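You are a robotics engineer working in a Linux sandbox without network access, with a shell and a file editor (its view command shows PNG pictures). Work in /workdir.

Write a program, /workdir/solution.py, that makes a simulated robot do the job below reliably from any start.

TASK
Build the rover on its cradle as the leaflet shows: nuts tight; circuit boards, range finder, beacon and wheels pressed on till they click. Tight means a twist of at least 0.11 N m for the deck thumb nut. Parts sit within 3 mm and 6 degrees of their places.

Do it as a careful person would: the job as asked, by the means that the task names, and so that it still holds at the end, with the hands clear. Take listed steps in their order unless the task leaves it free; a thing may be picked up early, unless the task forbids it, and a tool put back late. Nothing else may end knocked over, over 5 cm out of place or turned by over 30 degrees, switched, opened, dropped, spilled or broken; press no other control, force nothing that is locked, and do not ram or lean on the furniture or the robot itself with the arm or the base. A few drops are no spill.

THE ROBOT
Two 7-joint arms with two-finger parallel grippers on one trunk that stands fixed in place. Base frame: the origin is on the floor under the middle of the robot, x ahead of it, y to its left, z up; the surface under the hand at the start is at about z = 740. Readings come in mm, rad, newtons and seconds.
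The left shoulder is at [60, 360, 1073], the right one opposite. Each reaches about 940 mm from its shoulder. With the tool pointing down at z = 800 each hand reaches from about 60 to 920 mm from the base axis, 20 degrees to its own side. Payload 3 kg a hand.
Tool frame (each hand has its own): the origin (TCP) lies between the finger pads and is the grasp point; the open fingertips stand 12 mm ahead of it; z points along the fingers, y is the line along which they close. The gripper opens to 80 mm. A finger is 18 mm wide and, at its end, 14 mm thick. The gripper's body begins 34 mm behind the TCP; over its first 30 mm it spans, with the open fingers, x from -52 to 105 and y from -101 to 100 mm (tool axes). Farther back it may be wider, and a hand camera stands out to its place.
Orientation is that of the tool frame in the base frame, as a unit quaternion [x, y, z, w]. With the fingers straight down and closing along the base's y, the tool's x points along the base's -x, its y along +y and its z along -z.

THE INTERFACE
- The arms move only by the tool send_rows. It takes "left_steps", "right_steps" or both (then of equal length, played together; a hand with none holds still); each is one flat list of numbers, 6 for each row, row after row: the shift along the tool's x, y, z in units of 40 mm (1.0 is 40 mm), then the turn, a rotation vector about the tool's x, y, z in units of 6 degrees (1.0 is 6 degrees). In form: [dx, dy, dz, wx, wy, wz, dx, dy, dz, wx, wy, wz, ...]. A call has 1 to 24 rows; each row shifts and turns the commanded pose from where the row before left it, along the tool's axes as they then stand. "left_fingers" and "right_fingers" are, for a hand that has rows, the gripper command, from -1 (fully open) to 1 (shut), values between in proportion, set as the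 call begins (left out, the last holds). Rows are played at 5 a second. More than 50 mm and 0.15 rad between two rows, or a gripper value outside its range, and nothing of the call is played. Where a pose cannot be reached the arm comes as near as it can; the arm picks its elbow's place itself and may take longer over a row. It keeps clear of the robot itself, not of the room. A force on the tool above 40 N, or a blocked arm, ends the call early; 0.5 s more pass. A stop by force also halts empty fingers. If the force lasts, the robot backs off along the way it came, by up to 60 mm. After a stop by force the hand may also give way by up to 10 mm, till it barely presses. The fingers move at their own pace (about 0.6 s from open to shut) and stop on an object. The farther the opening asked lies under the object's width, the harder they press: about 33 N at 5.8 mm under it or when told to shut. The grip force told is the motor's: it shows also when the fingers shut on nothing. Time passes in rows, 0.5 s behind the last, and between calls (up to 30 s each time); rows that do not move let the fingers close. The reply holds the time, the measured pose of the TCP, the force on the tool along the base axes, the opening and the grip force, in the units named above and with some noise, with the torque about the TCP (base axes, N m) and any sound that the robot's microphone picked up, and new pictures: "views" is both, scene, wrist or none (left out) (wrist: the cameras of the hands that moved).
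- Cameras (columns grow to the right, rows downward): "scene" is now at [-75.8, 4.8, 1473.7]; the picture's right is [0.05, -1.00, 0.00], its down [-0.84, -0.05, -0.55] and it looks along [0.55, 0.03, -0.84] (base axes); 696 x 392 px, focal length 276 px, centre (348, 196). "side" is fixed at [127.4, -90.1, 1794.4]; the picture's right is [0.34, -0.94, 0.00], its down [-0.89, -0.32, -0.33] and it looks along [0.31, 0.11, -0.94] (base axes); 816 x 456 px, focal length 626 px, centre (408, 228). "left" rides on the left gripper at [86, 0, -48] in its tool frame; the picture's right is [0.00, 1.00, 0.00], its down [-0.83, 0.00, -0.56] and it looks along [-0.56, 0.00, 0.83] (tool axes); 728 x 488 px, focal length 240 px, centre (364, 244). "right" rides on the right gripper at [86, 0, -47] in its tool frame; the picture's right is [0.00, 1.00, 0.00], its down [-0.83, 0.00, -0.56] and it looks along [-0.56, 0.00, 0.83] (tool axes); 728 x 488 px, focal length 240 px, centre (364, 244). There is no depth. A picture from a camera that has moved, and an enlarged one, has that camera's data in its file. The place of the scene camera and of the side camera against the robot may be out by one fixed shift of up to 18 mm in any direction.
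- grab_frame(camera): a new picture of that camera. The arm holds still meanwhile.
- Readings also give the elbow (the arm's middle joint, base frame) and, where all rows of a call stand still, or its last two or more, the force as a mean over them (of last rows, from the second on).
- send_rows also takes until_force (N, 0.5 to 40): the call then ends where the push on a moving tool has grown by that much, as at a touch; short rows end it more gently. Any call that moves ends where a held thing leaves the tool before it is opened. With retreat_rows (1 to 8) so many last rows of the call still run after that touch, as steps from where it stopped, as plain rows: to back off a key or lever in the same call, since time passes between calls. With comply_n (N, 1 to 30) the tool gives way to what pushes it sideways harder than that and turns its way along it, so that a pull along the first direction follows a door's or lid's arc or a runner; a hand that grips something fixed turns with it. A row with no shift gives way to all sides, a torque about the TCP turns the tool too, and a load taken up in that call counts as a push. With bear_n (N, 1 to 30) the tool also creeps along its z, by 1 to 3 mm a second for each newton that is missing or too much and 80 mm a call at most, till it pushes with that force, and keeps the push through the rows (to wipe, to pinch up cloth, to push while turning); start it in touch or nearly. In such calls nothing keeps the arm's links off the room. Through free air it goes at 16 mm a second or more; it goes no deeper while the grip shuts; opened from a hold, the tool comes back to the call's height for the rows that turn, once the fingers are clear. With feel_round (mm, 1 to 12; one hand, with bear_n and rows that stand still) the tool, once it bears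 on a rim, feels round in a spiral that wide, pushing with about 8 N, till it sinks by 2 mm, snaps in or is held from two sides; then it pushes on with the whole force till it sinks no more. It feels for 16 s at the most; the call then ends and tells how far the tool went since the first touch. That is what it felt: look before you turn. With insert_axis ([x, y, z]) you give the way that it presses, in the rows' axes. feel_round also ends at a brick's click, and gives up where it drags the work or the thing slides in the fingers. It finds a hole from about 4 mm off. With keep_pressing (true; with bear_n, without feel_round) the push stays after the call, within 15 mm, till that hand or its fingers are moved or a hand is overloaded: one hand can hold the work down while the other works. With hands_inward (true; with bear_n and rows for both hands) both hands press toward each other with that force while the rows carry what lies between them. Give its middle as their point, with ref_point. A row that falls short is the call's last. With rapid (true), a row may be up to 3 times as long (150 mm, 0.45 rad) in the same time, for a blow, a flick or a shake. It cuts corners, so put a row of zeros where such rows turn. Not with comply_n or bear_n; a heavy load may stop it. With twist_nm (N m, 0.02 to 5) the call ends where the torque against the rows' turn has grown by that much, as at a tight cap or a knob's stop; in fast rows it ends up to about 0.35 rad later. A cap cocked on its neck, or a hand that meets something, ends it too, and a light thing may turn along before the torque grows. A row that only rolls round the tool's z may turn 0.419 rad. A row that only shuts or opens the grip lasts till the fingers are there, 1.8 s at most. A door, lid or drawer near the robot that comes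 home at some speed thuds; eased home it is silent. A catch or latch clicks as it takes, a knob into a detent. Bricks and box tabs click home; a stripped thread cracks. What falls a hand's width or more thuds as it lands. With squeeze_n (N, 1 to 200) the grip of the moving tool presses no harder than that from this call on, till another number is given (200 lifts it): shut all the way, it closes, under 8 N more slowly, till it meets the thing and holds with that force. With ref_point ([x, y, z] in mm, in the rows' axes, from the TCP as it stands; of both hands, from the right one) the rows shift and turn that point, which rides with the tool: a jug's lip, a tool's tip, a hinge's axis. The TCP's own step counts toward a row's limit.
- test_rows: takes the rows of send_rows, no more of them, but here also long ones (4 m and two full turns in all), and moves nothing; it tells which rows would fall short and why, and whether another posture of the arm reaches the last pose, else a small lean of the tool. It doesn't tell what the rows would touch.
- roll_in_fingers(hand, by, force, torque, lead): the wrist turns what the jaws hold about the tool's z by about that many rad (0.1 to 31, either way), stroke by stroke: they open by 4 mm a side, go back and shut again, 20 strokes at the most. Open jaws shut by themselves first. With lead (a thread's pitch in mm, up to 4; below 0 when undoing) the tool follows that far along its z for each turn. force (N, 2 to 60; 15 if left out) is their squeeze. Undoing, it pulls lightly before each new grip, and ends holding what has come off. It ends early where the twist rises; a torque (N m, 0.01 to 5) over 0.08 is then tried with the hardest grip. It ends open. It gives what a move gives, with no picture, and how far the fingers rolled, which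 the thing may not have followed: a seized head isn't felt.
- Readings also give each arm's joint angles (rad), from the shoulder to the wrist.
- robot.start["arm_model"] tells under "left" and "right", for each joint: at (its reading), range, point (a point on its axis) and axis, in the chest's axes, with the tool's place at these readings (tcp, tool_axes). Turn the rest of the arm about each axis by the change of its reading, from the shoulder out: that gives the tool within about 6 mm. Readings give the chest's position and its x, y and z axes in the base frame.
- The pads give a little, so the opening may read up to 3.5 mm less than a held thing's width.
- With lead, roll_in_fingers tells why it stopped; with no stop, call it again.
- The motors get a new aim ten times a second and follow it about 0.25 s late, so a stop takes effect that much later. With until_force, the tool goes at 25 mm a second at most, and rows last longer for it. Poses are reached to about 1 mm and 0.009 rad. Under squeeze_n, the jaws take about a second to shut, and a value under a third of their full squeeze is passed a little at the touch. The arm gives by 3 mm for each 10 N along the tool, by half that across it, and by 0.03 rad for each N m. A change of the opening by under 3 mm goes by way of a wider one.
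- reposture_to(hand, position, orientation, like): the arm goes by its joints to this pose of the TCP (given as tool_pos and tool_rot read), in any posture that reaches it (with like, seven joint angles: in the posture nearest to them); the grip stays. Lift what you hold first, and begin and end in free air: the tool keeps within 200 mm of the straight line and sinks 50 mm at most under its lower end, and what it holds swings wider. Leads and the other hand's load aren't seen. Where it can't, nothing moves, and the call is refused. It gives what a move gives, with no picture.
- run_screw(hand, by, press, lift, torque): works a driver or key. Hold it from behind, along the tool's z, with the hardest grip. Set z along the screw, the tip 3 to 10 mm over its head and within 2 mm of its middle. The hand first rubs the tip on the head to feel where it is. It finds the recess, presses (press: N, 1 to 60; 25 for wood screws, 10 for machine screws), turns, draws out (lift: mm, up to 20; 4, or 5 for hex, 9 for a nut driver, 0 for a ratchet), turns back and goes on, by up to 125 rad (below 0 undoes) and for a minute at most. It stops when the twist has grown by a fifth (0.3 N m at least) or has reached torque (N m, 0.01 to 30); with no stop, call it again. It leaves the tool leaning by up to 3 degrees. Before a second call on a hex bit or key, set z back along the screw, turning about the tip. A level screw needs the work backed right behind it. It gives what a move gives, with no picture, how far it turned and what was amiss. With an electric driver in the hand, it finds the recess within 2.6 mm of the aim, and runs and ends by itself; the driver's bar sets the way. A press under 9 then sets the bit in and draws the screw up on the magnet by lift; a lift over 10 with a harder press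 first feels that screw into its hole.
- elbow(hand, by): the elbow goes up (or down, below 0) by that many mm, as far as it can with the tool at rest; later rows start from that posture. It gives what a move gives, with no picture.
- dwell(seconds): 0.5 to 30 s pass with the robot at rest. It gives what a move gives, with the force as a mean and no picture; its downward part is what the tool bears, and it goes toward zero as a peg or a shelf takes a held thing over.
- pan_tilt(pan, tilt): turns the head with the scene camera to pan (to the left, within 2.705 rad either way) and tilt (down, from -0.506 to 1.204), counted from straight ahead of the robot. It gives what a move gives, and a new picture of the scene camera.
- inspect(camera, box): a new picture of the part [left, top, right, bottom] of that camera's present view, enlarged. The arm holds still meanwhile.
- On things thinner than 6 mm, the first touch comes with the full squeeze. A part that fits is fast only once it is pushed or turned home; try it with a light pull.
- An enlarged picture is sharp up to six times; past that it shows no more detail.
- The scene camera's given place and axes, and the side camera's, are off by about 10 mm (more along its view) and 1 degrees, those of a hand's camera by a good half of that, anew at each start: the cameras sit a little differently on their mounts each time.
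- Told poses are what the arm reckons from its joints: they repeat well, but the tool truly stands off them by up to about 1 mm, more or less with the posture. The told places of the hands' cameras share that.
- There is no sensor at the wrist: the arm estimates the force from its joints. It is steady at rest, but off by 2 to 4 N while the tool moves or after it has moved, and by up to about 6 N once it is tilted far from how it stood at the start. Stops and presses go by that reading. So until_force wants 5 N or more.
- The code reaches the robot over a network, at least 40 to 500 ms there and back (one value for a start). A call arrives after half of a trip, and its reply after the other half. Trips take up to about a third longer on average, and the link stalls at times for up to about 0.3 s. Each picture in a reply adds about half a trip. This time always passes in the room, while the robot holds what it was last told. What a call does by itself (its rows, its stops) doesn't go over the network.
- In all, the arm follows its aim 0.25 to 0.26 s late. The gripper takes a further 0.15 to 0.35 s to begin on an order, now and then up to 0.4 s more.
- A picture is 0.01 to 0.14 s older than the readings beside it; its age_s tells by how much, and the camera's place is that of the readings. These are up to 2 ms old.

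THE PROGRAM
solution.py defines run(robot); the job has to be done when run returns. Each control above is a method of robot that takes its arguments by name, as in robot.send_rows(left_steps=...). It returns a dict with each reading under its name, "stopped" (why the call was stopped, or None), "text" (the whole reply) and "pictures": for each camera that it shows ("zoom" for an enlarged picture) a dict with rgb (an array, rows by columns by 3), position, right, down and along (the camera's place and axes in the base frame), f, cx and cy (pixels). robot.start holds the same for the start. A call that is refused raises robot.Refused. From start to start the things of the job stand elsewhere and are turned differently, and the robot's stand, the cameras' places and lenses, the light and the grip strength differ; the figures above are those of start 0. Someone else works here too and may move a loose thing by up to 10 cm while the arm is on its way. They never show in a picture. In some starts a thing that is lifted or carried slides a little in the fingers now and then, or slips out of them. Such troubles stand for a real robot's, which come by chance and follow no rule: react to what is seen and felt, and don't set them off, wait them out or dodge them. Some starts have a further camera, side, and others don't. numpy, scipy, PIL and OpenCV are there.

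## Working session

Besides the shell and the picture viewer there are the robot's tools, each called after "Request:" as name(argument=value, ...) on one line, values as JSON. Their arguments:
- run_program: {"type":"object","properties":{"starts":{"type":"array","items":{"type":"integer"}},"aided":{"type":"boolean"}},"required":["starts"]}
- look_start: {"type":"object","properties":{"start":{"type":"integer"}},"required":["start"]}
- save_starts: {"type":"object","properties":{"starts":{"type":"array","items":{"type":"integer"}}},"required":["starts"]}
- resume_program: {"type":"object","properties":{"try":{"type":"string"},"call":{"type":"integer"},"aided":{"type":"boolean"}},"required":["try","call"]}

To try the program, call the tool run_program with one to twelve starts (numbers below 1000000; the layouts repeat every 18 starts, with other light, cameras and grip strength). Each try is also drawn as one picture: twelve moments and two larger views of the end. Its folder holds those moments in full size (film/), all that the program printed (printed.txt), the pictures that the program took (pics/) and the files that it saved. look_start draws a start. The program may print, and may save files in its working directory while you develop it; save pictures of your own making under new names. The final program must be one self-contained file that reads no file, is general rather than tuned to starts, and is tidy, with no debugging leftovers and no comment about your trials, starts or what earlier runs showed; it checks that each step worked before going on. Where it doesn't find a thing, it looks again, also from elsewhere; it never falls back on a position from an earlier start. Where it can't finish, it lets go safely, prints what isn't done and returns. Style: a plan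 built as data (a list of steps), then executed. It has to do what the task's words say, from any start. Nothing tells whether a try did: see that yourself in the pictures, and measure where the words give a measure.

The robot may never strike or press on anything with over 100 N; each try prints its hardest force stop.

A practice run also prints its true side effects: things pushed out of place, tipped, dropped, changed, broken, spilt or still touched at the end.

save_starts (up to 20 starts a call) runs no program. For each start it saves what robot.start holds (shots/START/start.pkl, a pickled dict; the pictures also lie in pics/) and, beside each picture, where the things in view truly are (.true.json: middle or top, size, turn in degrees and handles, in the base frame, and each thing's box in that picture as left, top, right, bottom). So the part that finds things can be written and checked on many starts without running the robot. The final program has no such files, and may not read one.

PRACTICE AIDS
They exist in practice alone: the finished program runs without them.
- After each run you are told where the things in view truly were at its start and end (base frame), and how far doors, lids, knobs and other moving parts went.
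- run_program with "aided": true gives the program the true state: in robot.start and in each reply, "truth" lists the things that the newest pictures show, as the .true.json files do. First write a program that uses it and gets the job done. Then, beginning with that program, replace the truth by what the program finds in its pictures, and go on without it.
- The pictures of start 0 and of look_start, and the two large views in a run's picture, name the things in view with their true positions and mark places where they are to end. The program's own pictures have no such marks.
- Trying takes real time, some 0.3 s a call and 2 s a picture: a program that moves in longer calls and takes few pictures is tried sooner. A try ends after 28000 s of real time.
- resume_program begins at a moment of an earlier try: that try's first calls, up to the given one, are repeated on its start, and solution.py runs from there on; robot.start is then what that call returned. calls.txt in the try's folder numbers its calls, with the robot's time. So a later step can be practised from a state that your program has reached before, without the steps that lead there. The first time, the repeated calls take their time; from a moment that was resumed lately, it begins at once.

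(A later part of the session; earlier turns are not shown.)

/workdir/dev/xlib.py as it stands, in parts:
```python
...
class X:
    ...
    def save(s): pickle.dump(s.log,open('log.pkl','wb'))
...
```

View /workdir/v/ends.png

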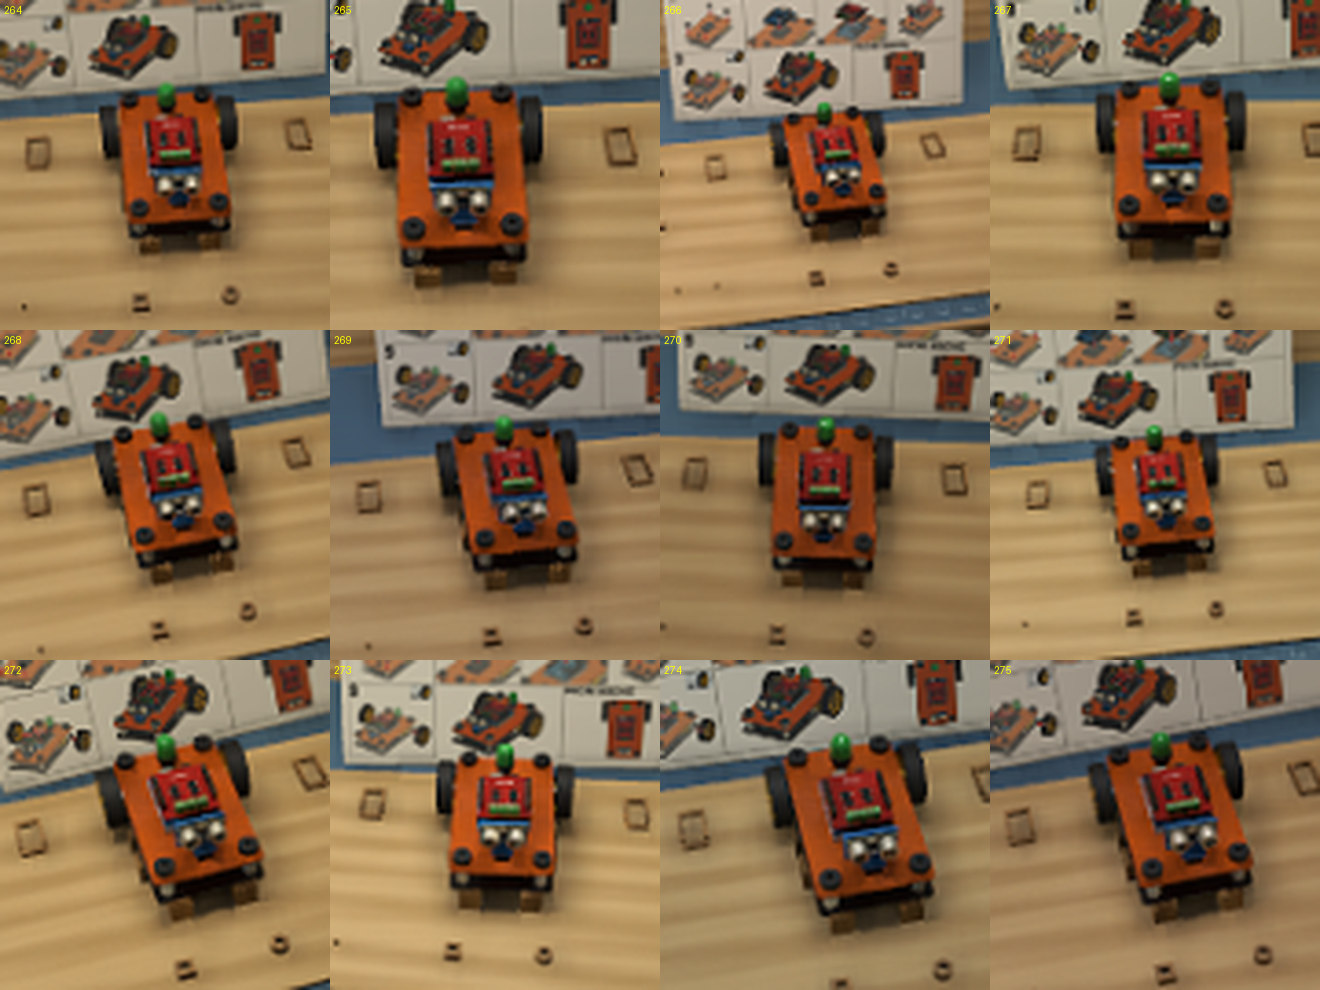

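View /workdir/runs/033_start275/film.png

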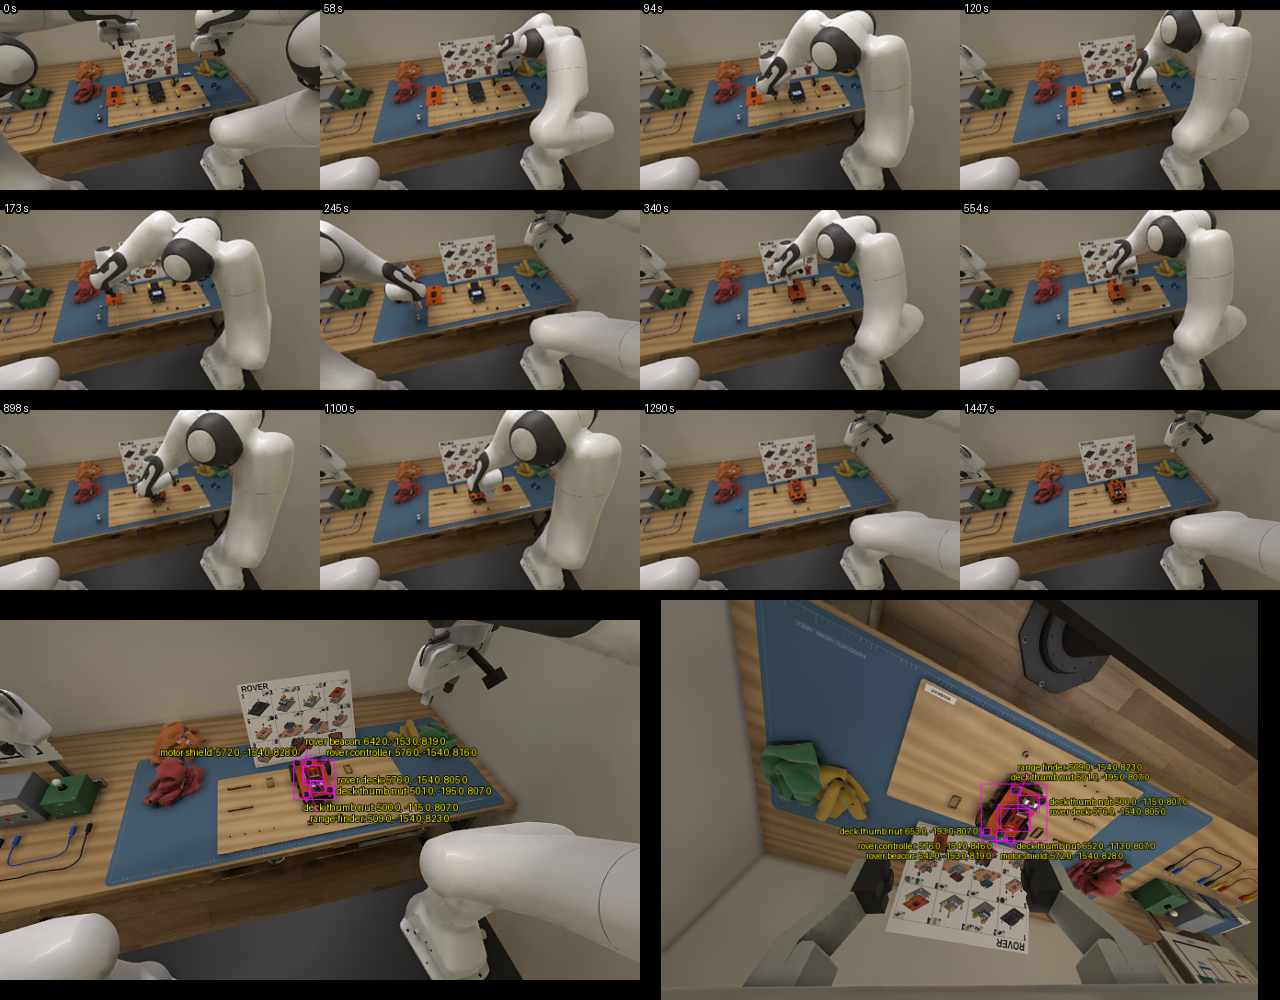

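Request:
run_program(starts=[276,277,278,279,280,281,282,283,284,285,286,287])

```text
start 276: the program ran to its end; ended at 1370 s after 430 calls; force stops 0; side effects: none; picture: runs/034_start276/film.png
truly, at the start (base frame, mm): gear motor middle [531.0, 106.0, 759.0], turned 83.0 degrees; gear motor middle [532.0, -205.0, 759.0], turned 98.0 degrees; battery pack middle [715.0, -372.0, 754.0], turned 88.0 degrees; deck spacer middle [599.0, 350.0, 751.0], turned 77.0 degrees; deck spacer middle [349.0, 177.0, 751.0], turned -27.0 degrees; deck spacer middle [346.0, 103.0, 751.0], turned -83.0 degrees; deck spacer middle [569.0, -166.0, 759.0], turned 60.0 degrees; rover deck middle [590.0, 212.0, 764.0], turned -90.0 degrees; deck thumb nut middle [515.0, 40.0, 754.0], turned -28.0 degrees; deck thumb nut middle [542.0, -262.0, 754.0], turned 83.0 degrees; deck thumb nut middle [462.0, -261.0, 754.0], turned -80.0 degrees; deck thumb nut middle [640.0, -312.0, 754.0], turned 114.0 degrees; rover controller middle [604.0, -469.0, 749.0], turned -134.0 degrees; motor shield middle [443.0, -453.0, 749.0], turned -156.0 degrees; range finder middle [387.0, 69.0, 769.0], turned 68.0 degrees; rover beacon middle [428.0, 138.0, 765.0], turned -20.0 degrees
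truly, at the end (base frame, mm): gear motor middle [611.0, -4.0, 787.0], turned 91.0 degrees; gear motor middle [610.0, -98.0, 787.0], turned 89.0 degrees; battery pack middle [543.0, -51.0, 785.0], turned -90.0 degrees; deck spacer middle [504.0, -91.0, 787.0], turned -57.0 degrees; deck spacer middle [504.0, -11.0, 787.0], turned -30.0 degrees; deck spacer middle [656.0, -91.0, 787.0], turned -116.0 degrees; deck spacer middle [656.0, -11.0, 787.0], turned 78.0 degrees; rover deck middle [580.0, -51.0, 805.0], turned -90.0 degrees; deck thumb nut middle [656.0, -11.0, 807.0], turned -65.0 degrees; deck thumb nut middle [656.0, -91.0, 807.0], turned 54.0 degrees; deck thumb nut middle [504.0, -11.0, 807.0], turned -95.0 degrees; deck thumb nut middle [504.0, -91.0, 807.0], turned 97.0 degrees; rover controller middle [580.0, -51.0, 816.0], turned -90.0 degrees; motor shield middle [576.0, -51.0, 828.0], turned -90.0 degrees; range finder middle [513.0, -51.0, 823.0], turned -89.0 degrees; rover beacon middle [646.0, -51.0, 819.0], turned -29.0 degrees

start 277: the program ran to its end; ended at 1450 s after 454 calls; force stops 0; side effects: none; picture: runs/034_start277/film.png
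truly, at the start (base frame, mm): gear motor middle [582.0, 156.0, 759.0], turned 78.0 degrees; gear motor middle [582.0, -156.0, 759.0], turned 101.0 degrees; battery pack middle [665.0, -271.0, 757.0], turned -166.0 degrees; deck spacer middle [417.0, 4.0, 746.0], turned 89.0 degrees; deck spacer middle [568.0, 223.0, 759.0], turned 136.0 degrees; deck spacer middle [476.0, 384.0, 751.0], turned 169.0 degrees; deck spacer middle [767.0, -13.0, 751.0], turned -134.0 degrees; rover deck middle [693.0, 292.0, 764.0], turned 81.0 degrees; deck thumb nut middle [517.0, -365.0, 746.0], turned -2.0 degrees; deck thumb nut middle [407.0, -246.0, 746.0], turned 30.0 degrees; deck thumb nut middle [544.0, -79.0, 754.0], turned 140.0 degrees; deck thumb nut middle [506.0, 15.0, 754.0], turned 94.0 degrees; rover controller middle [812.0, -307.0, 749.0], turned -172.0 degrees; motor shield middle [651.0, -391.0, 749.0], turned 154.0 degrees; range finder middle [575.0, -253.0, 769.0], turned 149.0 degrees; rover beacon middle [447.0, -93.0, 765.0], turned 6.0 degrees
truly, at the end (base frame, mm): gear motor middle [660.0, 47.0, 787.0], turned 91.0 degrees; gear motor middle [660.0, -47.0, 787.0], turned 89.0 degrees; battery pack middle [593.0, 1.0, 785.0], turned -90.0 degrees; deck spacer middle [706.0, -40.0, 787.0], turned 15.0 degrees; deck spacer middle [554.0, 40.0, 787.0], turned 96.0 degrees; deck spacer middle [554.0, -40.0, 787.0], turned 93.0 degrees; deck spacer middle [706.0, 40.0, 787.0], turned -133.0 degrees; rover deck middle [630.0, 0.0, 805.0], turned -90.0 degrees; deck thumb nut middle [554.0, -40.0, 807.0], turned 1.0 degrees; deck thumb nut middle [554.0, 40.0, 807.0], turned 28.0 degrees; deck thumb nut middle [706.0, 40.0, 807.0], turned 119.0 degrees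; deck thumb nut middle [706.0, -40.0, 807.0], turned 41.0 degrees; rover controller middle [630.0, 0.0, 816.0], turned -90.0 degrees; motor shield middle [626.0, 0.0, 828.0], turned -90.0 degrees; range finder middle [562.0, 0.0, 823.0], turned -90.0 degrees; rover beacon middle [696.0, 1.0, 819.0], turned -4.0 degrees

start 278: the program ran to its end; ended at 1289 s after 440 calls; force stops 0; side effects: none; picture: runs/034_start278/film.png
truly, at the start (base frame, mm): gear motor middle [531.0, 106.0, 759.0], turned 82.0 degrees; gear motor middle [532.0, -205.0, 759.0], turned 97.0 degrees; battery pack middle [600.0, -290.0, 757.0], turned 74.0 degrees; deck spacer middle [443.0, 303.0, 751.0], turned 156.0 degrees; deck spacer middle [369.0, 5.0, 751.0], turned 97.0 degrees; deck spacer middle [369.0, -21.0, 746.0], turned 90.0 degrees; deck spacer middle [691.0, 129.0, 759.0], turned -49.0 degrees; rover deck middle [607.0, 230.0, 764.0], turned 75.0 degrees; deck thumb nut middle [498.0, 41.0, 754.0], turned 119.0 degrees; deck thumb nut middle [407.0, -290.0, 754.0], turned -80.0 degrees; deck thumb nut middle [369.0, -165.0, 746.0], turned -163.0 degrees; deck thumb nut middle [388.0, -243.0, 754.0], turned -88.0 degrees; rover controller middle [600.0, -436.0, 749.0], turned -163.0 degrees; motor shield middle [502.0, -347.0, 757.0], turned 21.0 degrees; range finder middle [575.0, -148.0, 769.0], turned -124.0 degrees; rover beacon middle [393.0, 194.0, 765.0], turned 123.0 degrees
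truly, at the end (base frame, mm): gear motor middle [608.0, -3.0, 787.0], turned 91.0 degrees; gear motor middle [609.0, -97.0, 787.0], turned 90.0 degrees; battery pack middle [541.0, -50.0, 785.0], turned -90.0 degrees; deck spacer middle [503.0, -91.0, 787.0], turned 128.0 degrees; deck spacer middle [655.0, -90.0, 787.0], turned 31.0 degrees; deck spacer middle [502.0, -11.0, 787.0], turned -180.0 degrees; deck spacer middle [654.0, -10.0, 787.0], turned -65.0 degrees; rover deck middle [579.0, -50.0, 805.0], turned -90.0 degrees; deck thumb nut middle [654.0, -9.0, 807.0], turned 85.0 degrees; deck thumb nut middle [502.0, -11.0, 807.0], turned -94.0 degrees; deck thumb nut middle [502.0, -91.0, 807.0], turned -169.0 degrees; deck thumb nut middle [654.0, -89.0, 807.0], turned -110.0 degrees; rover controller middle [579.0, -50.0, 816.0], turned -90.0 degrees; motor shield middle [575.0, -50.0, 828.0], turned -90.0 degrees; range finder middle [511.0, -50.0, 823.0], turned -90.0 degrees; rover beacon middle [645.0, -49.0, 819.0], turned 109.0 degrees

start 279: the program ran to its end; ended at 1478 s after 456 calls; force stops 0; side effects: none; picture: runs/034_start279/film.png
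truly, at the start (base frame, mm): gear motor middle [531.0, 106.0, 759.0], turned 86.0 degrees; gear motor middle [532.0, -205.0, 759.0], turned 94.0 degrees; battery pack middle [619.0, -285.0, 757.0], turned 127.0 degrees; deck spacer middle [692.0, 87.0, 759.0], turned -97.0 degrees; deck spacer middle [621.0, 65.0, 759.0], turned -162.0 degrees; deck spacer middle [578.0, 323.0, 751.0], turned -10.0 degrees; deck spacer middle [421.0, 74.0, 759.0], turned -105.0 degrees; rover deck middle [590.0, 212.0, 764.0], turned -90.0 degrees; deck thumb nut middle [447.0, -87.0, 754.0], turned -49.0 degrees; deck thumb nut middle [495.0, -360.0, 754.0], turned -158.0 degrees; deck thumb nut middle [750.0, -297.0, 746.0], turned -116.0 degrees; deck thumb nut middle [428.0, -164.0, 754.0], turned 91.0 degrees; rover controller middle [425.0, -421.0, 754.0], turned 28.0 degrees; motor shield middle [387.0, -280.0, 757.0], turned -59.0 degrees; range finder middle [572.0, 46.0, 769.0], turned -95.0 degrees; rover beacon middle [471.0, 92.0, 765.0], turned 96.0 degrees
truly, at the end (base frame, mm): gear motor middle [609.0, -5.0, 787.0], turned 91.0 degrees; gear motor middle [609.0, -99.0, 787.0], turned 90.0 degrees; battery pack middle [542.0, -51.0, 785.0], turned -90.0 degrees; deck spacer middle [654.0, -91.0, 787.0], turned -93.0 degrees; deck spacer middle [654.0, -12.0, 787.0], turned 141.0 degrees; deck spacer middle [502.0, -92.0, 787.0], turned -46.0 degrees; deck spacer middle [503.0, -12.0, 787.0], turned -147.0 degrees; rover deck middle [579.0, -52.0, 805.0], turned -90.0 degrees; deck thumb nut middle [655.0, -12.0, 807.0], turned -73.0 degrees; deck thumb nut middle [503.0, -12.0, 807.0], turned -157.0 degrees; deck thumb nut middle [502.0, -92.0, 807.0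], turned -67.0 degrees; deck thumb nut middle [654.0, -92.0, 807.0], turned 56.0 degrees; rover controller middle [579.0, -52.0, 816.0], turned -90.0 degrees; motor shield middle [575.0, -52.0, 828.0], turned -90.0 degrees; range finder middle [511.0, -52.0, 823.0], turned -90.0 degrees; rover beacon middle [645.0, -52.0, 819.0], turned 71.0 degrees
left motor: the part has moved

start 280: the program ran to its end; ended at 1735 s after 490 calls; force stops 0; side effects: none; picture: runs/034_start280/film.png
truly, at the start (base frame, mm): gear motor middle [581.0, 156.0, 759.0], turned 81.0 degrees; gear motor middle [582.0, -155.0, 759.0], turned 99.0 degrees; battery pack middle [781.0, -315.0, 754.0], turned -51.0 degrees; deck spacer middle [682.0, 109.0, 759.0], turned 160.0 degrees; deck spacer middle [742.0, 66.0, 759.0], turned -107.0 degrees; deck spacer middle [515.0, 93.0, 759.0], turned 90.0 degrees; deck spacer middle [764.0, 187.0, 746.0], turned -92.0 degrees; rover deck middle [636.0, 274.0, 764.0], turned 83.0 degrees; deck thumb nut middle [483.0, 120.0, 754.0], turned 45.0 degrees; deck thumb nut middle [613.0, 110.0, 754.0], turned -165.0 degrees; deck thumb nut middle [571.0, 86.0, 754.0], turned -19.0 degrees; deck thumb nut middle [640.0, -274.0, 754.0], turned -102.0 degrees; rover controller middle [640.0, -382.0, 753.0], turned -146.0 degrees; motor shield middle [506.0, -384.0, 749.0], turned 101.0 degrees; range finder middle [437.0, -115.0, 769.0], turned -1.0 degrees; rover beacon middle [529.0, -112.0, 765.0], turned -21.0 degrees
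truly, at the end (base frame, mm): gear motor middle [657.0, 47.0, 787.0], turned 90.0 degrees; gear motor middle [657.0, -47.0, 787.0], turned 89.0 degrees; battery pack middle [589.0, 1.0, 785.0], turned -90.0 degrees; deck spacer middle [702.0, -40.0, 787.0], turned 91.0 degrees; deck spacer middle [703.0, 40.0, 787.0], turned -100.0 degrees; deck spacer middle [551.0, 41.0, 787.0], turned 47.0 degrees; deck spacer middle [551.0, -39.0, 787.0], turned 44.0 degrees; rover deck middle [627.0, 1.0, 805.0], turned -90.0 degrees; deck thumb nut middle [551.0, 41.0, 807.0], turned 10.0 degrees; deck thumb nut middle [703.0, 40.0, 807.0], turned 170.0 degrees; deck thumb nut middle [703.0, -40.0, 807.0], turned -44.0 degrees; deck thumb nut middle [551.0, -39.0, 807.0], turned -107.0 degrees; rover controller middle [627.0, 1.0, 816.0], turned -91.0 degrees; motor shield middle [623.0, 1.0, 828.0], turned -91.0 degrees; range finder middle [560.0, 1.0, 823.0], turned -90.0 degrees; rover beacon middle [693.0, 0.0, 819.0], turned -20.0 degrees

start 281: the program ran to its end; ended at 1322 s after 451 calls; force stops 0; side effects: none; picture: runs/034_start281/film.png
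truly, at the start (base frame, mm): gear motor middle [431.0, 156.0, 759.0], turned 77.0 degrees; gear motor middle [432.0, -155.0, 759.0], turned 103.0 degrees; battery pack middle [554.0, -221.0, 757.0], turned 44.0 degrees; deck spacer middle [557.0, 188.0, 759.0], turned 100.0 degrees; deck spacer middle [364.0, 191.0, 759.0], turned -87.0 degrees; deck spacer middle [265.0, -7.0, 751.0], turned 96.0 degrees; deck spacer middle [299.0, -98.0, 759.0], turned 100.0 degrees; rover deck middle [490.0, 262.0, 764.0], turned -90.0 degrees; deck thumb nut middle [311.0, -129.0, 754.0], turned -70.0 degrees; deck thumb nut middle [404.0, -78.0, 754.0], turned 13.0 degrees; deck thumb nut middle [251.0, -268.0, 746.0], turned -76.0 degrees; deck thumb nut middle [605.0, -358.0, 746.0], turned -178.0 degrees; rover controller middle [447.0, -252.0, 757.0], turned 85.0 degrees; motor shield middle [472.0, -444.0, 749.0], turned 131.0 degrees; range finder middle [595.0, 37.0, 769.0], turned -89.0 degrees; rover beacon middle [321.0, 124.0, 765.0], turned 10.0 degrees
truly, at the end (base frame, mm): gear motor middle [509.0, 46.0, 787.0], turned 91.0 degrees; gear motor middle [510.0, -47.0, 787.0], turned 90.0 degrees; battery pack middle [442.0, -1.0, 785.0], turned -89.0 degrees; deck spacer middle [555.0, 40.0, 787.0], turned 48.0 degrees; deck spacer middle [404.0, -42.0, 787.0], turned -118.0 degrees; deck spacer middle [403.0, 38.0, 787.0], turned -155.0 degrees; deck spacer middle [556.0, -40.0, 787.0], turned 133.0 degrees; rover deck middle [479.0, -1.0, 805.0], turned -89.0 degrees; deck thumb nut middle [556.0, -40.0, 807.0], turned -112.0 degrees; deck thumb nut middle [555.0, 40.0, 807.0], turned -7.0 degrees; deck thumb nut middle [404.0, -41.0, 807.0], turned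 -78.0 degrees; deck thumb nut middle [403.0, 39.0, 807.0], turned -139.0 degrees; rover controller middle [479.0, -1.0, 816.0], turned -89.0 degrees; motor shield middle [475.0, -1.0, 828.0], turned -89.0 degrees; range finder middle [411.0, -1.0, 823.0], turned -89.0 degrees; rover beacon middle [545.0, 0.0, 819.0], turned 11.0 degrees

start 282: the program ran to its end; ended at 593 s after 251 calls; force stops 0; side effects: rover chassis is still touched; rover deck is still touched; picture: runs/034_start282/film.png
truly, at the start (base frame, mm): gear motor middle [481.0, 106.0, 759.0], turned 76.0 degrees; gear motor middle [482.0, -205.0, 759.0], turned 103.0 degrees; battery pack middle [622.0, -265.0, 757.0], turned -131.0 degrees; deck spacer middle [405.0, -2.0, 759.0], turned 85.0 degrees; deck spacer middle [413.0, 90.0, 759.0], turned 161.0 degrees; deck spacer middle [303.0, 205.0, 751.0], turned -122.0 degrees; deck spacer middle [640.0, 127.0, 759.0], turned -28.0 degrees; rover deck middle [540.0, 212.0, 764.0], turned -90.0 degrees; deck thumb nut middle [611.0, 36.0, 754.0], turned 60.0 degrees; deck thumb nut middle [433.0, -479.0, 746.0], turned -171.0 degrees; deck thumb nut middle [425.0, -403.0, 750.0], turned 6.0 degrees; deck thumb nut middle [329.0, -456.0, 746.0], turned 167.0 degrees; rover controller middle [372.0, -163.0, 757.0], turned -68.0 degrees; motor shield middle [636.0, -375.0, 756.0], turned 28.0 degrees; range finder middle [313.0, -39.0, 761.0], turned -124.0 degrees; rover beacon middle [423.0, -261.0, 765.0], turned 37.0 degrees
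truly, at the end (base frame, mm): gear motor middle [434.0, -308.0, 1141.0], turned 114.0 degrees; gear motor middle [368.0, -375.0, 1146.0], turned -66.0 degrees; battery pack middle [353.0, -295.0, 1132.0], turned -135.0 degrees; deck spacer middle [405.0, -401.0, 1153.0], turned 20.0 degrees; deck spacer middle [354.0, -239.0, 1126.0], turned 95.0 degrees; deck spacer middle [297.0, -296.0, 1130.0], turned -120.0 degrees; deck spacer middle [462.0, -345.0, 1148.0], turned -86.0 degrees; rover deck middle [379.0, -318.0, 1157.0], turned -135.0 degrees; deck thumb nut middle [460.0, -341.0, 1168.0], turned -19.0 degrees; deck thumb nut middle [607.0, -126.0, 754.0], turned -70.0 degrees; deck thumb nut middle [425.0, -403.0, 750.0], turned 6.0 degrees; deck thumb nut middle [329.0, -456.0, 746.0], turned 167.0 degrees; rover controller middle [366.0, -168.0, 757.0], turned -68.0 degrees; motor shield middle [634.0, -380.0, 753.0], turned 26.0 degrees; range finder middle [306.0, -41.0, 761.0], turned -119.0 degrees; rover beacon middle [418.0, -266.0, 765.0], turned 37.0 degrees
Not done (the nut does not run down its post): rear right nut, front left nut, front right nut, controller, shield, beacon, range finder, left wheel, right wheel

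start 283: the program ran to its end; ended at 1508 s after 492 calls; force stops 0; side effects: none; picture: runs/034_start283/film.png
truly, at the start (base frame, mm): gear motor middle [481.0, 156.0, 759.0], turned 73.0 degrees; gear motor middle [481.0, -156.0, 759.0], turned 106.0 degrees; battery pack middle [656.0, -286.0, 757.0], turned 22.0 degrees; deck spacer middle [447.0, 367.0, 751.0], turned -67.0 degrees; deck spacer middle [424.0, 297.0, 759.0], turned 123.0 degrees; deck spacer middle [398.0, 131.0, 759.0], turned 150.0 degrees; deck spacer middle [342.0, 156.0, 759.0], turned 122.0 degrees; rover deck middle [611.0, 299.0, 761.0], turned -87.0 degrees; deck thumb nut middle [321.0, 103.0, 748.0], turned 160.0 degrees; deck thumb nut middle [547.0, 86.0, 754.0], turned 157.0 degrees; deck thumb nut middle [332.0, -196.0, 754.0], turned -171.0 degrees; deck thumb nut middle [347.0, -266.0, 754.0], turned -90.0 degrees; rover controller middle [398.0, -432.0, 749.0], turned 18.0 degrees; motor shield middle [490.0, -348.0, 755.0], turned -23.0 degrees; range finder middle [481.0, -263.0, 769.0], turned 134.0 degrees; rover beacon middle [467.0, 240.0, 765.0], turned -167.0 degrees
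truly, at the end (base frame, mm): gear motor middle [557.0, 48.0, 787.0], turned 90.0 degrees; gear motor middle [556.0, -46.0, 787.0], turned 90.0 degrees; battery pack middle [489.0, 1.0, 785.0], turned -90.0 degrees; deck spacer middle [450.0, -39.0, 787.0], turned -110.0 degrees; deck spacer middle [602.0, -39.0, 787.0], turned -147.0 degrees; deck spacer middle [602.0, 41.0, 787.0], turned 138.0 degrees; deck spacer middle [450.0, 41.0, 787.0], turned 135.0 degrees; rover deck middle [526.0, 1.0, 805.0], turned -90.0 degrees; deck thumb nut middle [450.0, 41.0, 807.0], turned 76.0 degrees; deck thumb nut middle [602.0, 41.0, 807.0], turned 112.0 degrees; deck thumb nut middle [602.0, -39.0, 807.0], turned 165.0 degrees; deck thumb nut middle [450.0, -39.0, 807.0], turned -98.0 degrees; rover controller middle [526.0, 1.0, 816.0], turned -90.0 degrees; motor shield middle [522.0, 1.0, 828.0], turned -90.0 degrees; range finder middle [459.0, 1.0, 823.0], turned -90.0 degrees; rover beacon middle [592.0, 1.0, 819.0], turned 160.0 degrees
rear right spacer: stopped (left hand): the held thing left the tool

start 284: the program ran to its end; ended at 1380 s after 464 calls; force stops 0; side effects: none; picture: runs/034_start284/film.png
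truly, at the start (base frame, mm): gear motor middle [632.0, 6.0, 759.0], turned 83.0 degrees; gear motor middle [632.0, -306.0, 759.0], turned 97.0 degrees; battery pack middle [723.0, -374.0, 757.0], turned -80.0 degrees; deck spacer middle [544.0, 219.0, 751.0], turned 177.0 degrees; deck spacer middle [548.0, 38.0, 759.0], turned 39.0 degrees; deck spacer middle [572.0, -44.0, 759.0], turned -74.0 degrees; deck spacer middle [464.0, -49.0, 751.0], turned 123.0 degrees; rover deck middle [690.0, 112.0, 764.0], turned -90.0 degrees; deck thumb nut middle [586.0, -262.0, 754.0], turned 162.0 degrees; deck thumb nut middle [460.0, -135.0, 746.0], turned -87.0 degrees; deck thumb nut middle [634.0, -244.0, 754.0], turned 126.0 degrees; deck thumb nut middle [811.0, -404.0, 750.0], turned 83.0 degrees; rover controller middle [566.0, -576.0, 749.0], turned -114.0 degrees; motor shield middle [563.0, -376.0, 757.0], turned -26.0 degrees; range finder middle [488.0, 116.0, 769.0], turned -98.0 degrees; rover beacon middle [757.0, -54.0, 765.0], turned -121.0 degrees
truly, at the end (base frame, mm): gear motor middle [709.0, -106.0, 787.0], turned 90.0 degrees; gear motor middle [709.0, -201.0, 787.0], turned 91.0 degrees; battery pack middle [641.0, -154.0, 785.0], turned -90.0 degrees; deck spacer middle [603.0, -194.0, 787.0], turned 147.0 degrees; deck spacer middle [755.0, -193.0, 787.0], turned 33.0 degrees; deck spacer middle [754.0, -113.0, 787.0], turned -68.0 degrees; deck spacer middle [602.0, -115.0, 787.0], turned 95.0 degrees; rover deck middle [678.0, -153.0, 805.0], turned -89.0 degrees; deck thumb nut middle [755.0, -193.0, 807.0], turned 145.0 degrees; deck thumb nut middle [602.0, -114.0, 807.0], turned -154.0 degrees; deck thumb nut middle [754.0, -113.0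, 807.0], turned 85.0 degrees; deck thumb nut middle [603.0, -194.0, 807.0], turned -172.0 degrees; rover controller middle [678.0, -153.0, 816.0], turned -89.0 degrees; motor shield middle [674.0, -153.0, 828.0], turned -89.0 degrees; range finder middle [611.0, -154.0, 823.0], turned -89.0 degrees; rover beacon middle [744.0, -153.0, 819.0], turned -160.0 degrees

start 285: the program ran to its end; ended at 1623 s after 504 calls; force stops 0; side effects: none; picture: runs/034_start285/film.png
truly, at the start (base frame, mm): gear motor middle [532.0, 156.0, 759.0], turned 90.0 degrees; gear motor middle [532.0, -156.0, 759.0], turned 90.0 degrees; battery pack middle [497.0, -388.0, 749.0], turned -171.0 degrees; deck spacer middle [389.0, 327.0, 759.0], turned 47.0 degrees; deck spacer middle [474.0, 259.0, 759.0], turned 134.0 degrees; deck spacer middle [646.0, 77.0, 759.0], turned -180.0 degrees; deck spacer middle [689.0, 107.0, 759.0], turned 161.0 degrees; rover deck middle [590.0, 262.0, 764.0], turned -90.0 degrees; deck thumb nut middle [553.0, -79.0, 754.0], turned 11.0 degrees; deck thumb nut middle [442.0, -100.0, 754.0], turned 114.0 degrees; deck thumb nut middle [610.0, -102.0, 754.0], turned 104.0 degrees; deck thumb nut middle [611.0, -194.0, 754.0], turned 95.0 degrees; rover controller middle [386.0, -226.0, 757.0], turned 10.0 degrees; motor shield middle [569.0, -261.0, 757.0], turned -131.0 degrees; range finder middle [358.0, -12.0, 749.0], turned -124.0 degrees; rover beacon middle [499.0, -206.0, 765.0], turned 52.0 degrees
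truly, at the end (base frame, mm): gear motor middle [607.0, 45.0, 787.0], turned 91.0 degrees; gear motor middle [608.0, -49.0, 787.0], turned 90.0 degrees; battery pack middle [540.0, -3.0, 785.0], turned -90.0 degrees; deck spacer middle [500.0, 37.0, 787.0], turned 17.0 degrees; deck spacer middle [653.0, -42.0, 787.0], turned 121.0 degrees; deck spacer middle [502.0, -43.0, 787.0], turned 90.0 degrees; deck spacer middle [652.0, 38.0, 787.0], turned 159.0 degrees; rover deck middle [577.0, -2.0, 805.0], turned -89.0 degrees; deck thumb nut middle [653.0, -42.0, 807.0], turned -20.0 degrees; deck thumb nut middle [500.0, 37.0, 807.0], turned 85.0 degrees; deck thumb nut middle [652.0, 38.0, 807.0], turned 71.0 degrees; deck thumb nut middle [501.0, -43.0, 807.0], turned 83.0 degrees; rover controller middle [577.0, -2.0, 816.0], turned -90.0 degrees; motor shield middle [573.0, -2.0, 828.0], turned -90.0 degrees; range finder middle [509.0, -2.0, 823.0], turned -90.0 degrees; rover beacon middle [643.0, -1.0, 819.0], turned 55.0 degrees
rear left spacer: stopped (left hand): the held thing left the tool

start 286: the program ran to its end; ended at 1817 s after 612 calls; force stops 0; side effects: none; picture: runs/034_start286/film.png
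truly, at the start (base frame, mm): gear motor middle [531.0, 106.0, 759.0], turned 90.0 degrees; gear motor middle [532.0, -205.0, 759.0], turned 91.0 degrees; battery pack middle [559.0, -278.0, 757.0], turned 143.0 degrees; deck spacer middle [349.0, 205.0, 751.0], turned -130.0 degrees; deck spacer middle [386.0, -101.0, 759.0], turned -72.0 degrees; deck spacer middle [713.0, 32.0, 746.0], turned -103.0 degrees; deck spacer middle [550.0, 66.0, 759.0], turned -58.0 degrees; rover deck middle [590.0, 212.0, 764.0], turned -90.0 degrees; deck thumb nut middle [372.0, 1.0, 748.0], turned -153.0 degrees; deck thumb nut middle [642.0, -403.0, 750.0], turned -113.0 degrees; deck thumb nut middle [457.0, -32.0, 754.0], turned -70.0 degrees; deck thumb nut middle [390.0, -181.0, 754.0], turned -67.0 degrees; rover controller middle [412.0, -251.0, 757.0], turned 141.0 degrees; motor shield middle [466.0, -503.0, 749.0], turned -112.0 degrees; range finder middle [636.0, -142.0, 769.0], turned 81.0 degrees; rover beacon middle [450.0, 57.0, 765.0], turned 0.0 degrees
truly, at the end (base frame, mm): gear motor middle [608.0, -3.0, 787.0], turned 90.0 degrees; gear motor middle [608.0, -97.0, 787.0], turned 90.0 degrees; battery pack middle [540.0, -50.0, 785.0], turned -90.0 degrees; deck spacer middle [501.0, -10.0, 787.0], turned -137.0 degrees; deck spacer middle [654.0, -90.0, 787.0], turned -87.0 degrees; deck spacer middle [501.0, -90.0, 787.0], turned -90.0 degrees; deck spacer middle [653.0, -9.0, 787.0], turned -57.0 degrees; rover deck middle [577.0, -50.0, 805.0], turned -89.0 degrees; deck thumb nut middle [653.0, -89.0, 807.0], turned -168.0 degrees; deck thumb nut middle [501.0, -10.0, 807.0], turned 87.0 degrees; deck thumb nut middle [501.0, -90.0, 807.0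], turned -100.0 degrees; deck thumb nut middle [653.0, -9.0, 807.0], turned -103.0 degrees; rover controller middle [577.0, -50.0, 816.0], turned -90.0 degrees; motor shield middle [573.0, -50.0, 828.0], turned -90.0 degrees; range finder middle [510.0, -50.0, 823.0], turned -89.0 degrees; rover beacon middle [643.0, -49.0, 819.0], turned 45.0 degrees
rear left nut: stopped (right hand): the held thing left the tool
rear left nut: the part is not where it was
front right nut: stopped (right hand): the held thing left the tool
controller: stopped (right hand): the held thing left the tool
shield: stopped (right hand): the held thing left the tool
shield: the part is not where it was

start 287: the program ran to its end; ended at 1338 s after 430 calls; force stops 0; side effects: none; picture: runs/034_start287/film.png
truly, at the start (base frame, mm): gear motor middle [581.0, 6.0, 759.0], turned 87.0 degrees; gear motor middle [582.0, -305.0, 759.0], turned 93.0 degrees; battery pack middle [611.0, -383.0, 757.0], turned 8.0 degrees; deck spacer middle [555.0, -59.0, 759.0], turned 138.0 degrees; deck spacer middle [474.0, 13.0, 759.0], turned 92.0 degrees; deck spacer middle [404.0, -173.0, 751.0], turned 93.0 degrees; deck spacer middle [417.0, 164.0, 751.0], turned -23.0 degrees; rover deck middle [640.0, 112.0, 764.0], turned -90.0 degrees; deck thumb nut middle [605.0, -246.0, 754.0], turned 131.0 degrees; deck thumb nut middle [502.0, -439.0, 754.0], turned -2.0 degrees; deck thumb nut middle [679.0, -244.0, 754.0], turned 101.0 degrees; deck thumb nut middle [488.0, -519.0, 746.0], turned -57.0 degrees; rover controller middle [647.0, -541.0, 749.0], turned 0.0 degrees; motor shield middle [424.0, -273.0, 753.0], turned 178.0 degrees; range finder middle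 [464.0, 189.0, 769.0], turned 64.0 degrees; rover beacon middle [652.0, -42.0, 765.0], turned 130.0 degrees
truly, at the end (base frame, mm): gear motor middle [659.0, -104.0, 787.0], turned 91.0 degrees; gear motor middle [659.0, -198.0, 787.0], turned 90.0 degrees; battery pack middle [592.0, -151.0, 785.0], turned -89.0 degrees; deck spacer middle [704.0, -110.0, 787.0], turned 167.0 degrees; deck spacer middle [552.0, -112.0, 787.0], turned 44.0 degrees; deck spacer middle [705.0, -191.0, 787.0], turned 77.0 degrees; deck spacer middle [553.0, -192.0, 787.0], turned -157.0 degrees; rover deck middle [629.0, -151.0, 805.0], turned -89.0 degrees; deck thumb nut middle [705.0, -190.0, 807.0], turned 101.0 degrees; deck thumb nut middle [552.0, -112.0, 807.0], turned -11.0 degrees; deck thumb nut middle [704.0, -110.0, 807.0], turned 73.0 degrees; deck thumb nut middle [553.0, -192.0, 807.0], turned -48.0 degrees; rover controller middle [629.0, -151.0, 816.0], turned -90.0 degrees; motor shield middle [625.0, -151.0, 828.0], turned -90.0 degrees; range finder middle [562.0, -151.0, 823.0], turned -90.0 degrees; rover beacon middle [695.0, -150.0, 819.0], turned 176.0 degrees
```

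```bash
cd /workdir; tail -32 runs/034_start282/calls.txt | cut -c1-200 | tr '\n' ';'; echo; ls runs/034_start282/pics | tail -12 | tr '\n' ' '; ls runs/034_start282/film
```

```text
220 516.9 s roll_in_fingers;221 517.8 s send_rows;222 522.3 s reposture_to;223 524.4 s reposture_to;224 525.6 s send_rows;225 525.7 s inspect;226 527.2 s send_rows;227 527.4 s inspect;228 528.5 s send_rows;229 529.9 s send_rows;230 530.9 s send_rows;231 532.0 s send_rows;232 534.9 s reposture_to;233 535.8 s send_rows;234 535.9 s inspect;235 538.2 s send_rows;236 538.2 s inspect;237 539.7 s send_rows;238 541.5 s send_rows;239 551.4 s send_rows;240 552.6 s send_rows;241 553.5 s send_rows;242 553.6 s inspect;243 555.1 s send_rows;244 555.2 s inspect;245 556.7 s send_rows;246 558.5 s send_rows;247 566.5 s send_rows;248 588.5 s roll_in_fingers;249 589.7 s send_rows;250 592.4 s reposture_to;251 593.2 s reposture_to;
260_zoom.json 260_zoom.png 262_zoom.json 262_zoom.png 270_zoom.json 270_zoom.png 272_zoom.json 272_zoom.png 278_zoom.json 278_zoom.png 280_zoom.json 280_zoom.png 00_0s.png
01_16s.png
02_59s.png
03_92s.png
04_115s.png
05_147s.png
06_187s.png
07_221s.png
08_281s.png
09_333s.png
10_504s.png
11_593s.png
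```

View /workdir/runs/034_start282/film.png

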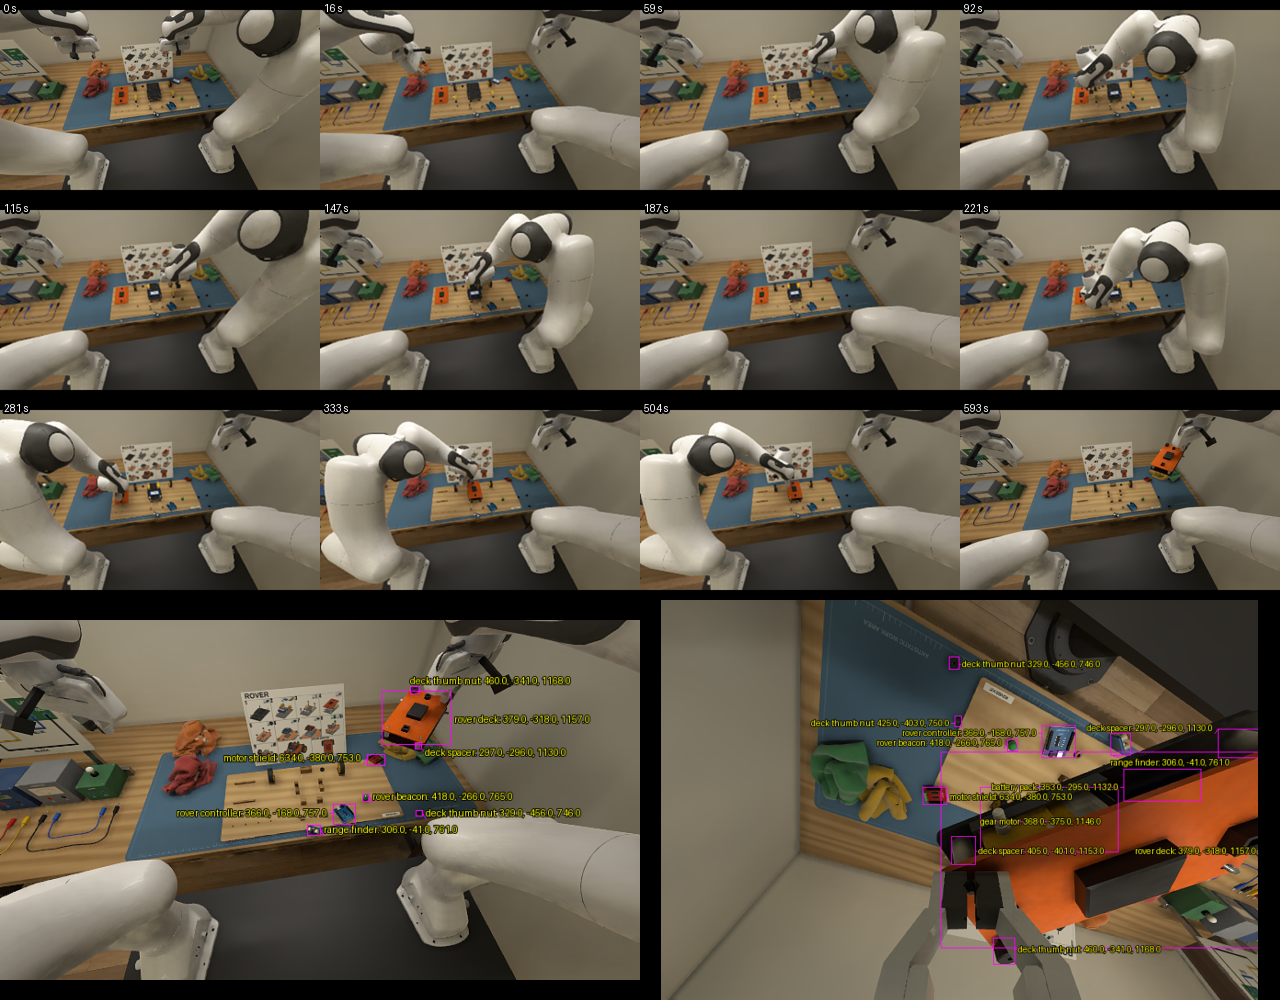

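```bash
cd /workdir; python3 - <<'E'
from PIL import Image, ImageDraw
import json
out=Image.new('RGB',(3*546,2*366))
for i,n in enumerate((260,270,278,262,272,280)):
    im=Image.open(f'runs/034_start282/pics/{n}_zoom.png').convert('RGB').resize((546,366)); ImageDraw.Draw(im).text((4,4),str(n),fill='yellow')
    out.paste(im,(546*(i%3),366*(i//3)))
    j=json.load(open(f'runs/034_start282/pics/{n}_zoom.json')); print(n,{k:j[k] for k in j if k in('position','along','f')})
out.save('v/ov.png')
E
```

```text
260 {'position': [350.4, -501.6, 910.5], 'along': [0.5427, 0.1463, -0.827], 'f': 902.3}
270 {'position': [558.1, -168.7, 908.1], 'along': [0.2875, 0.4815, -0.8279], 'f': 510.2}
278 {'position': [557.9, -168.9, 908.3], 'along': [0.2798, 0.4898, -0.8257], 'f': 507.4}
262 {'position': [348.1, -492.8, 841.9], 'along': [0.554, 0.0859, -0.8281], 'f': 1348.7}
272 {'position': [558.2, -167.7, 874.8], 'along': [0.2794, 0.4915, -0.8248], 'f': 597.4}
280 {'position': [557.5, -169.9, 874.2], 'along': [0.2917, 0.4861, -0.8239], 'f': 604.8}
```

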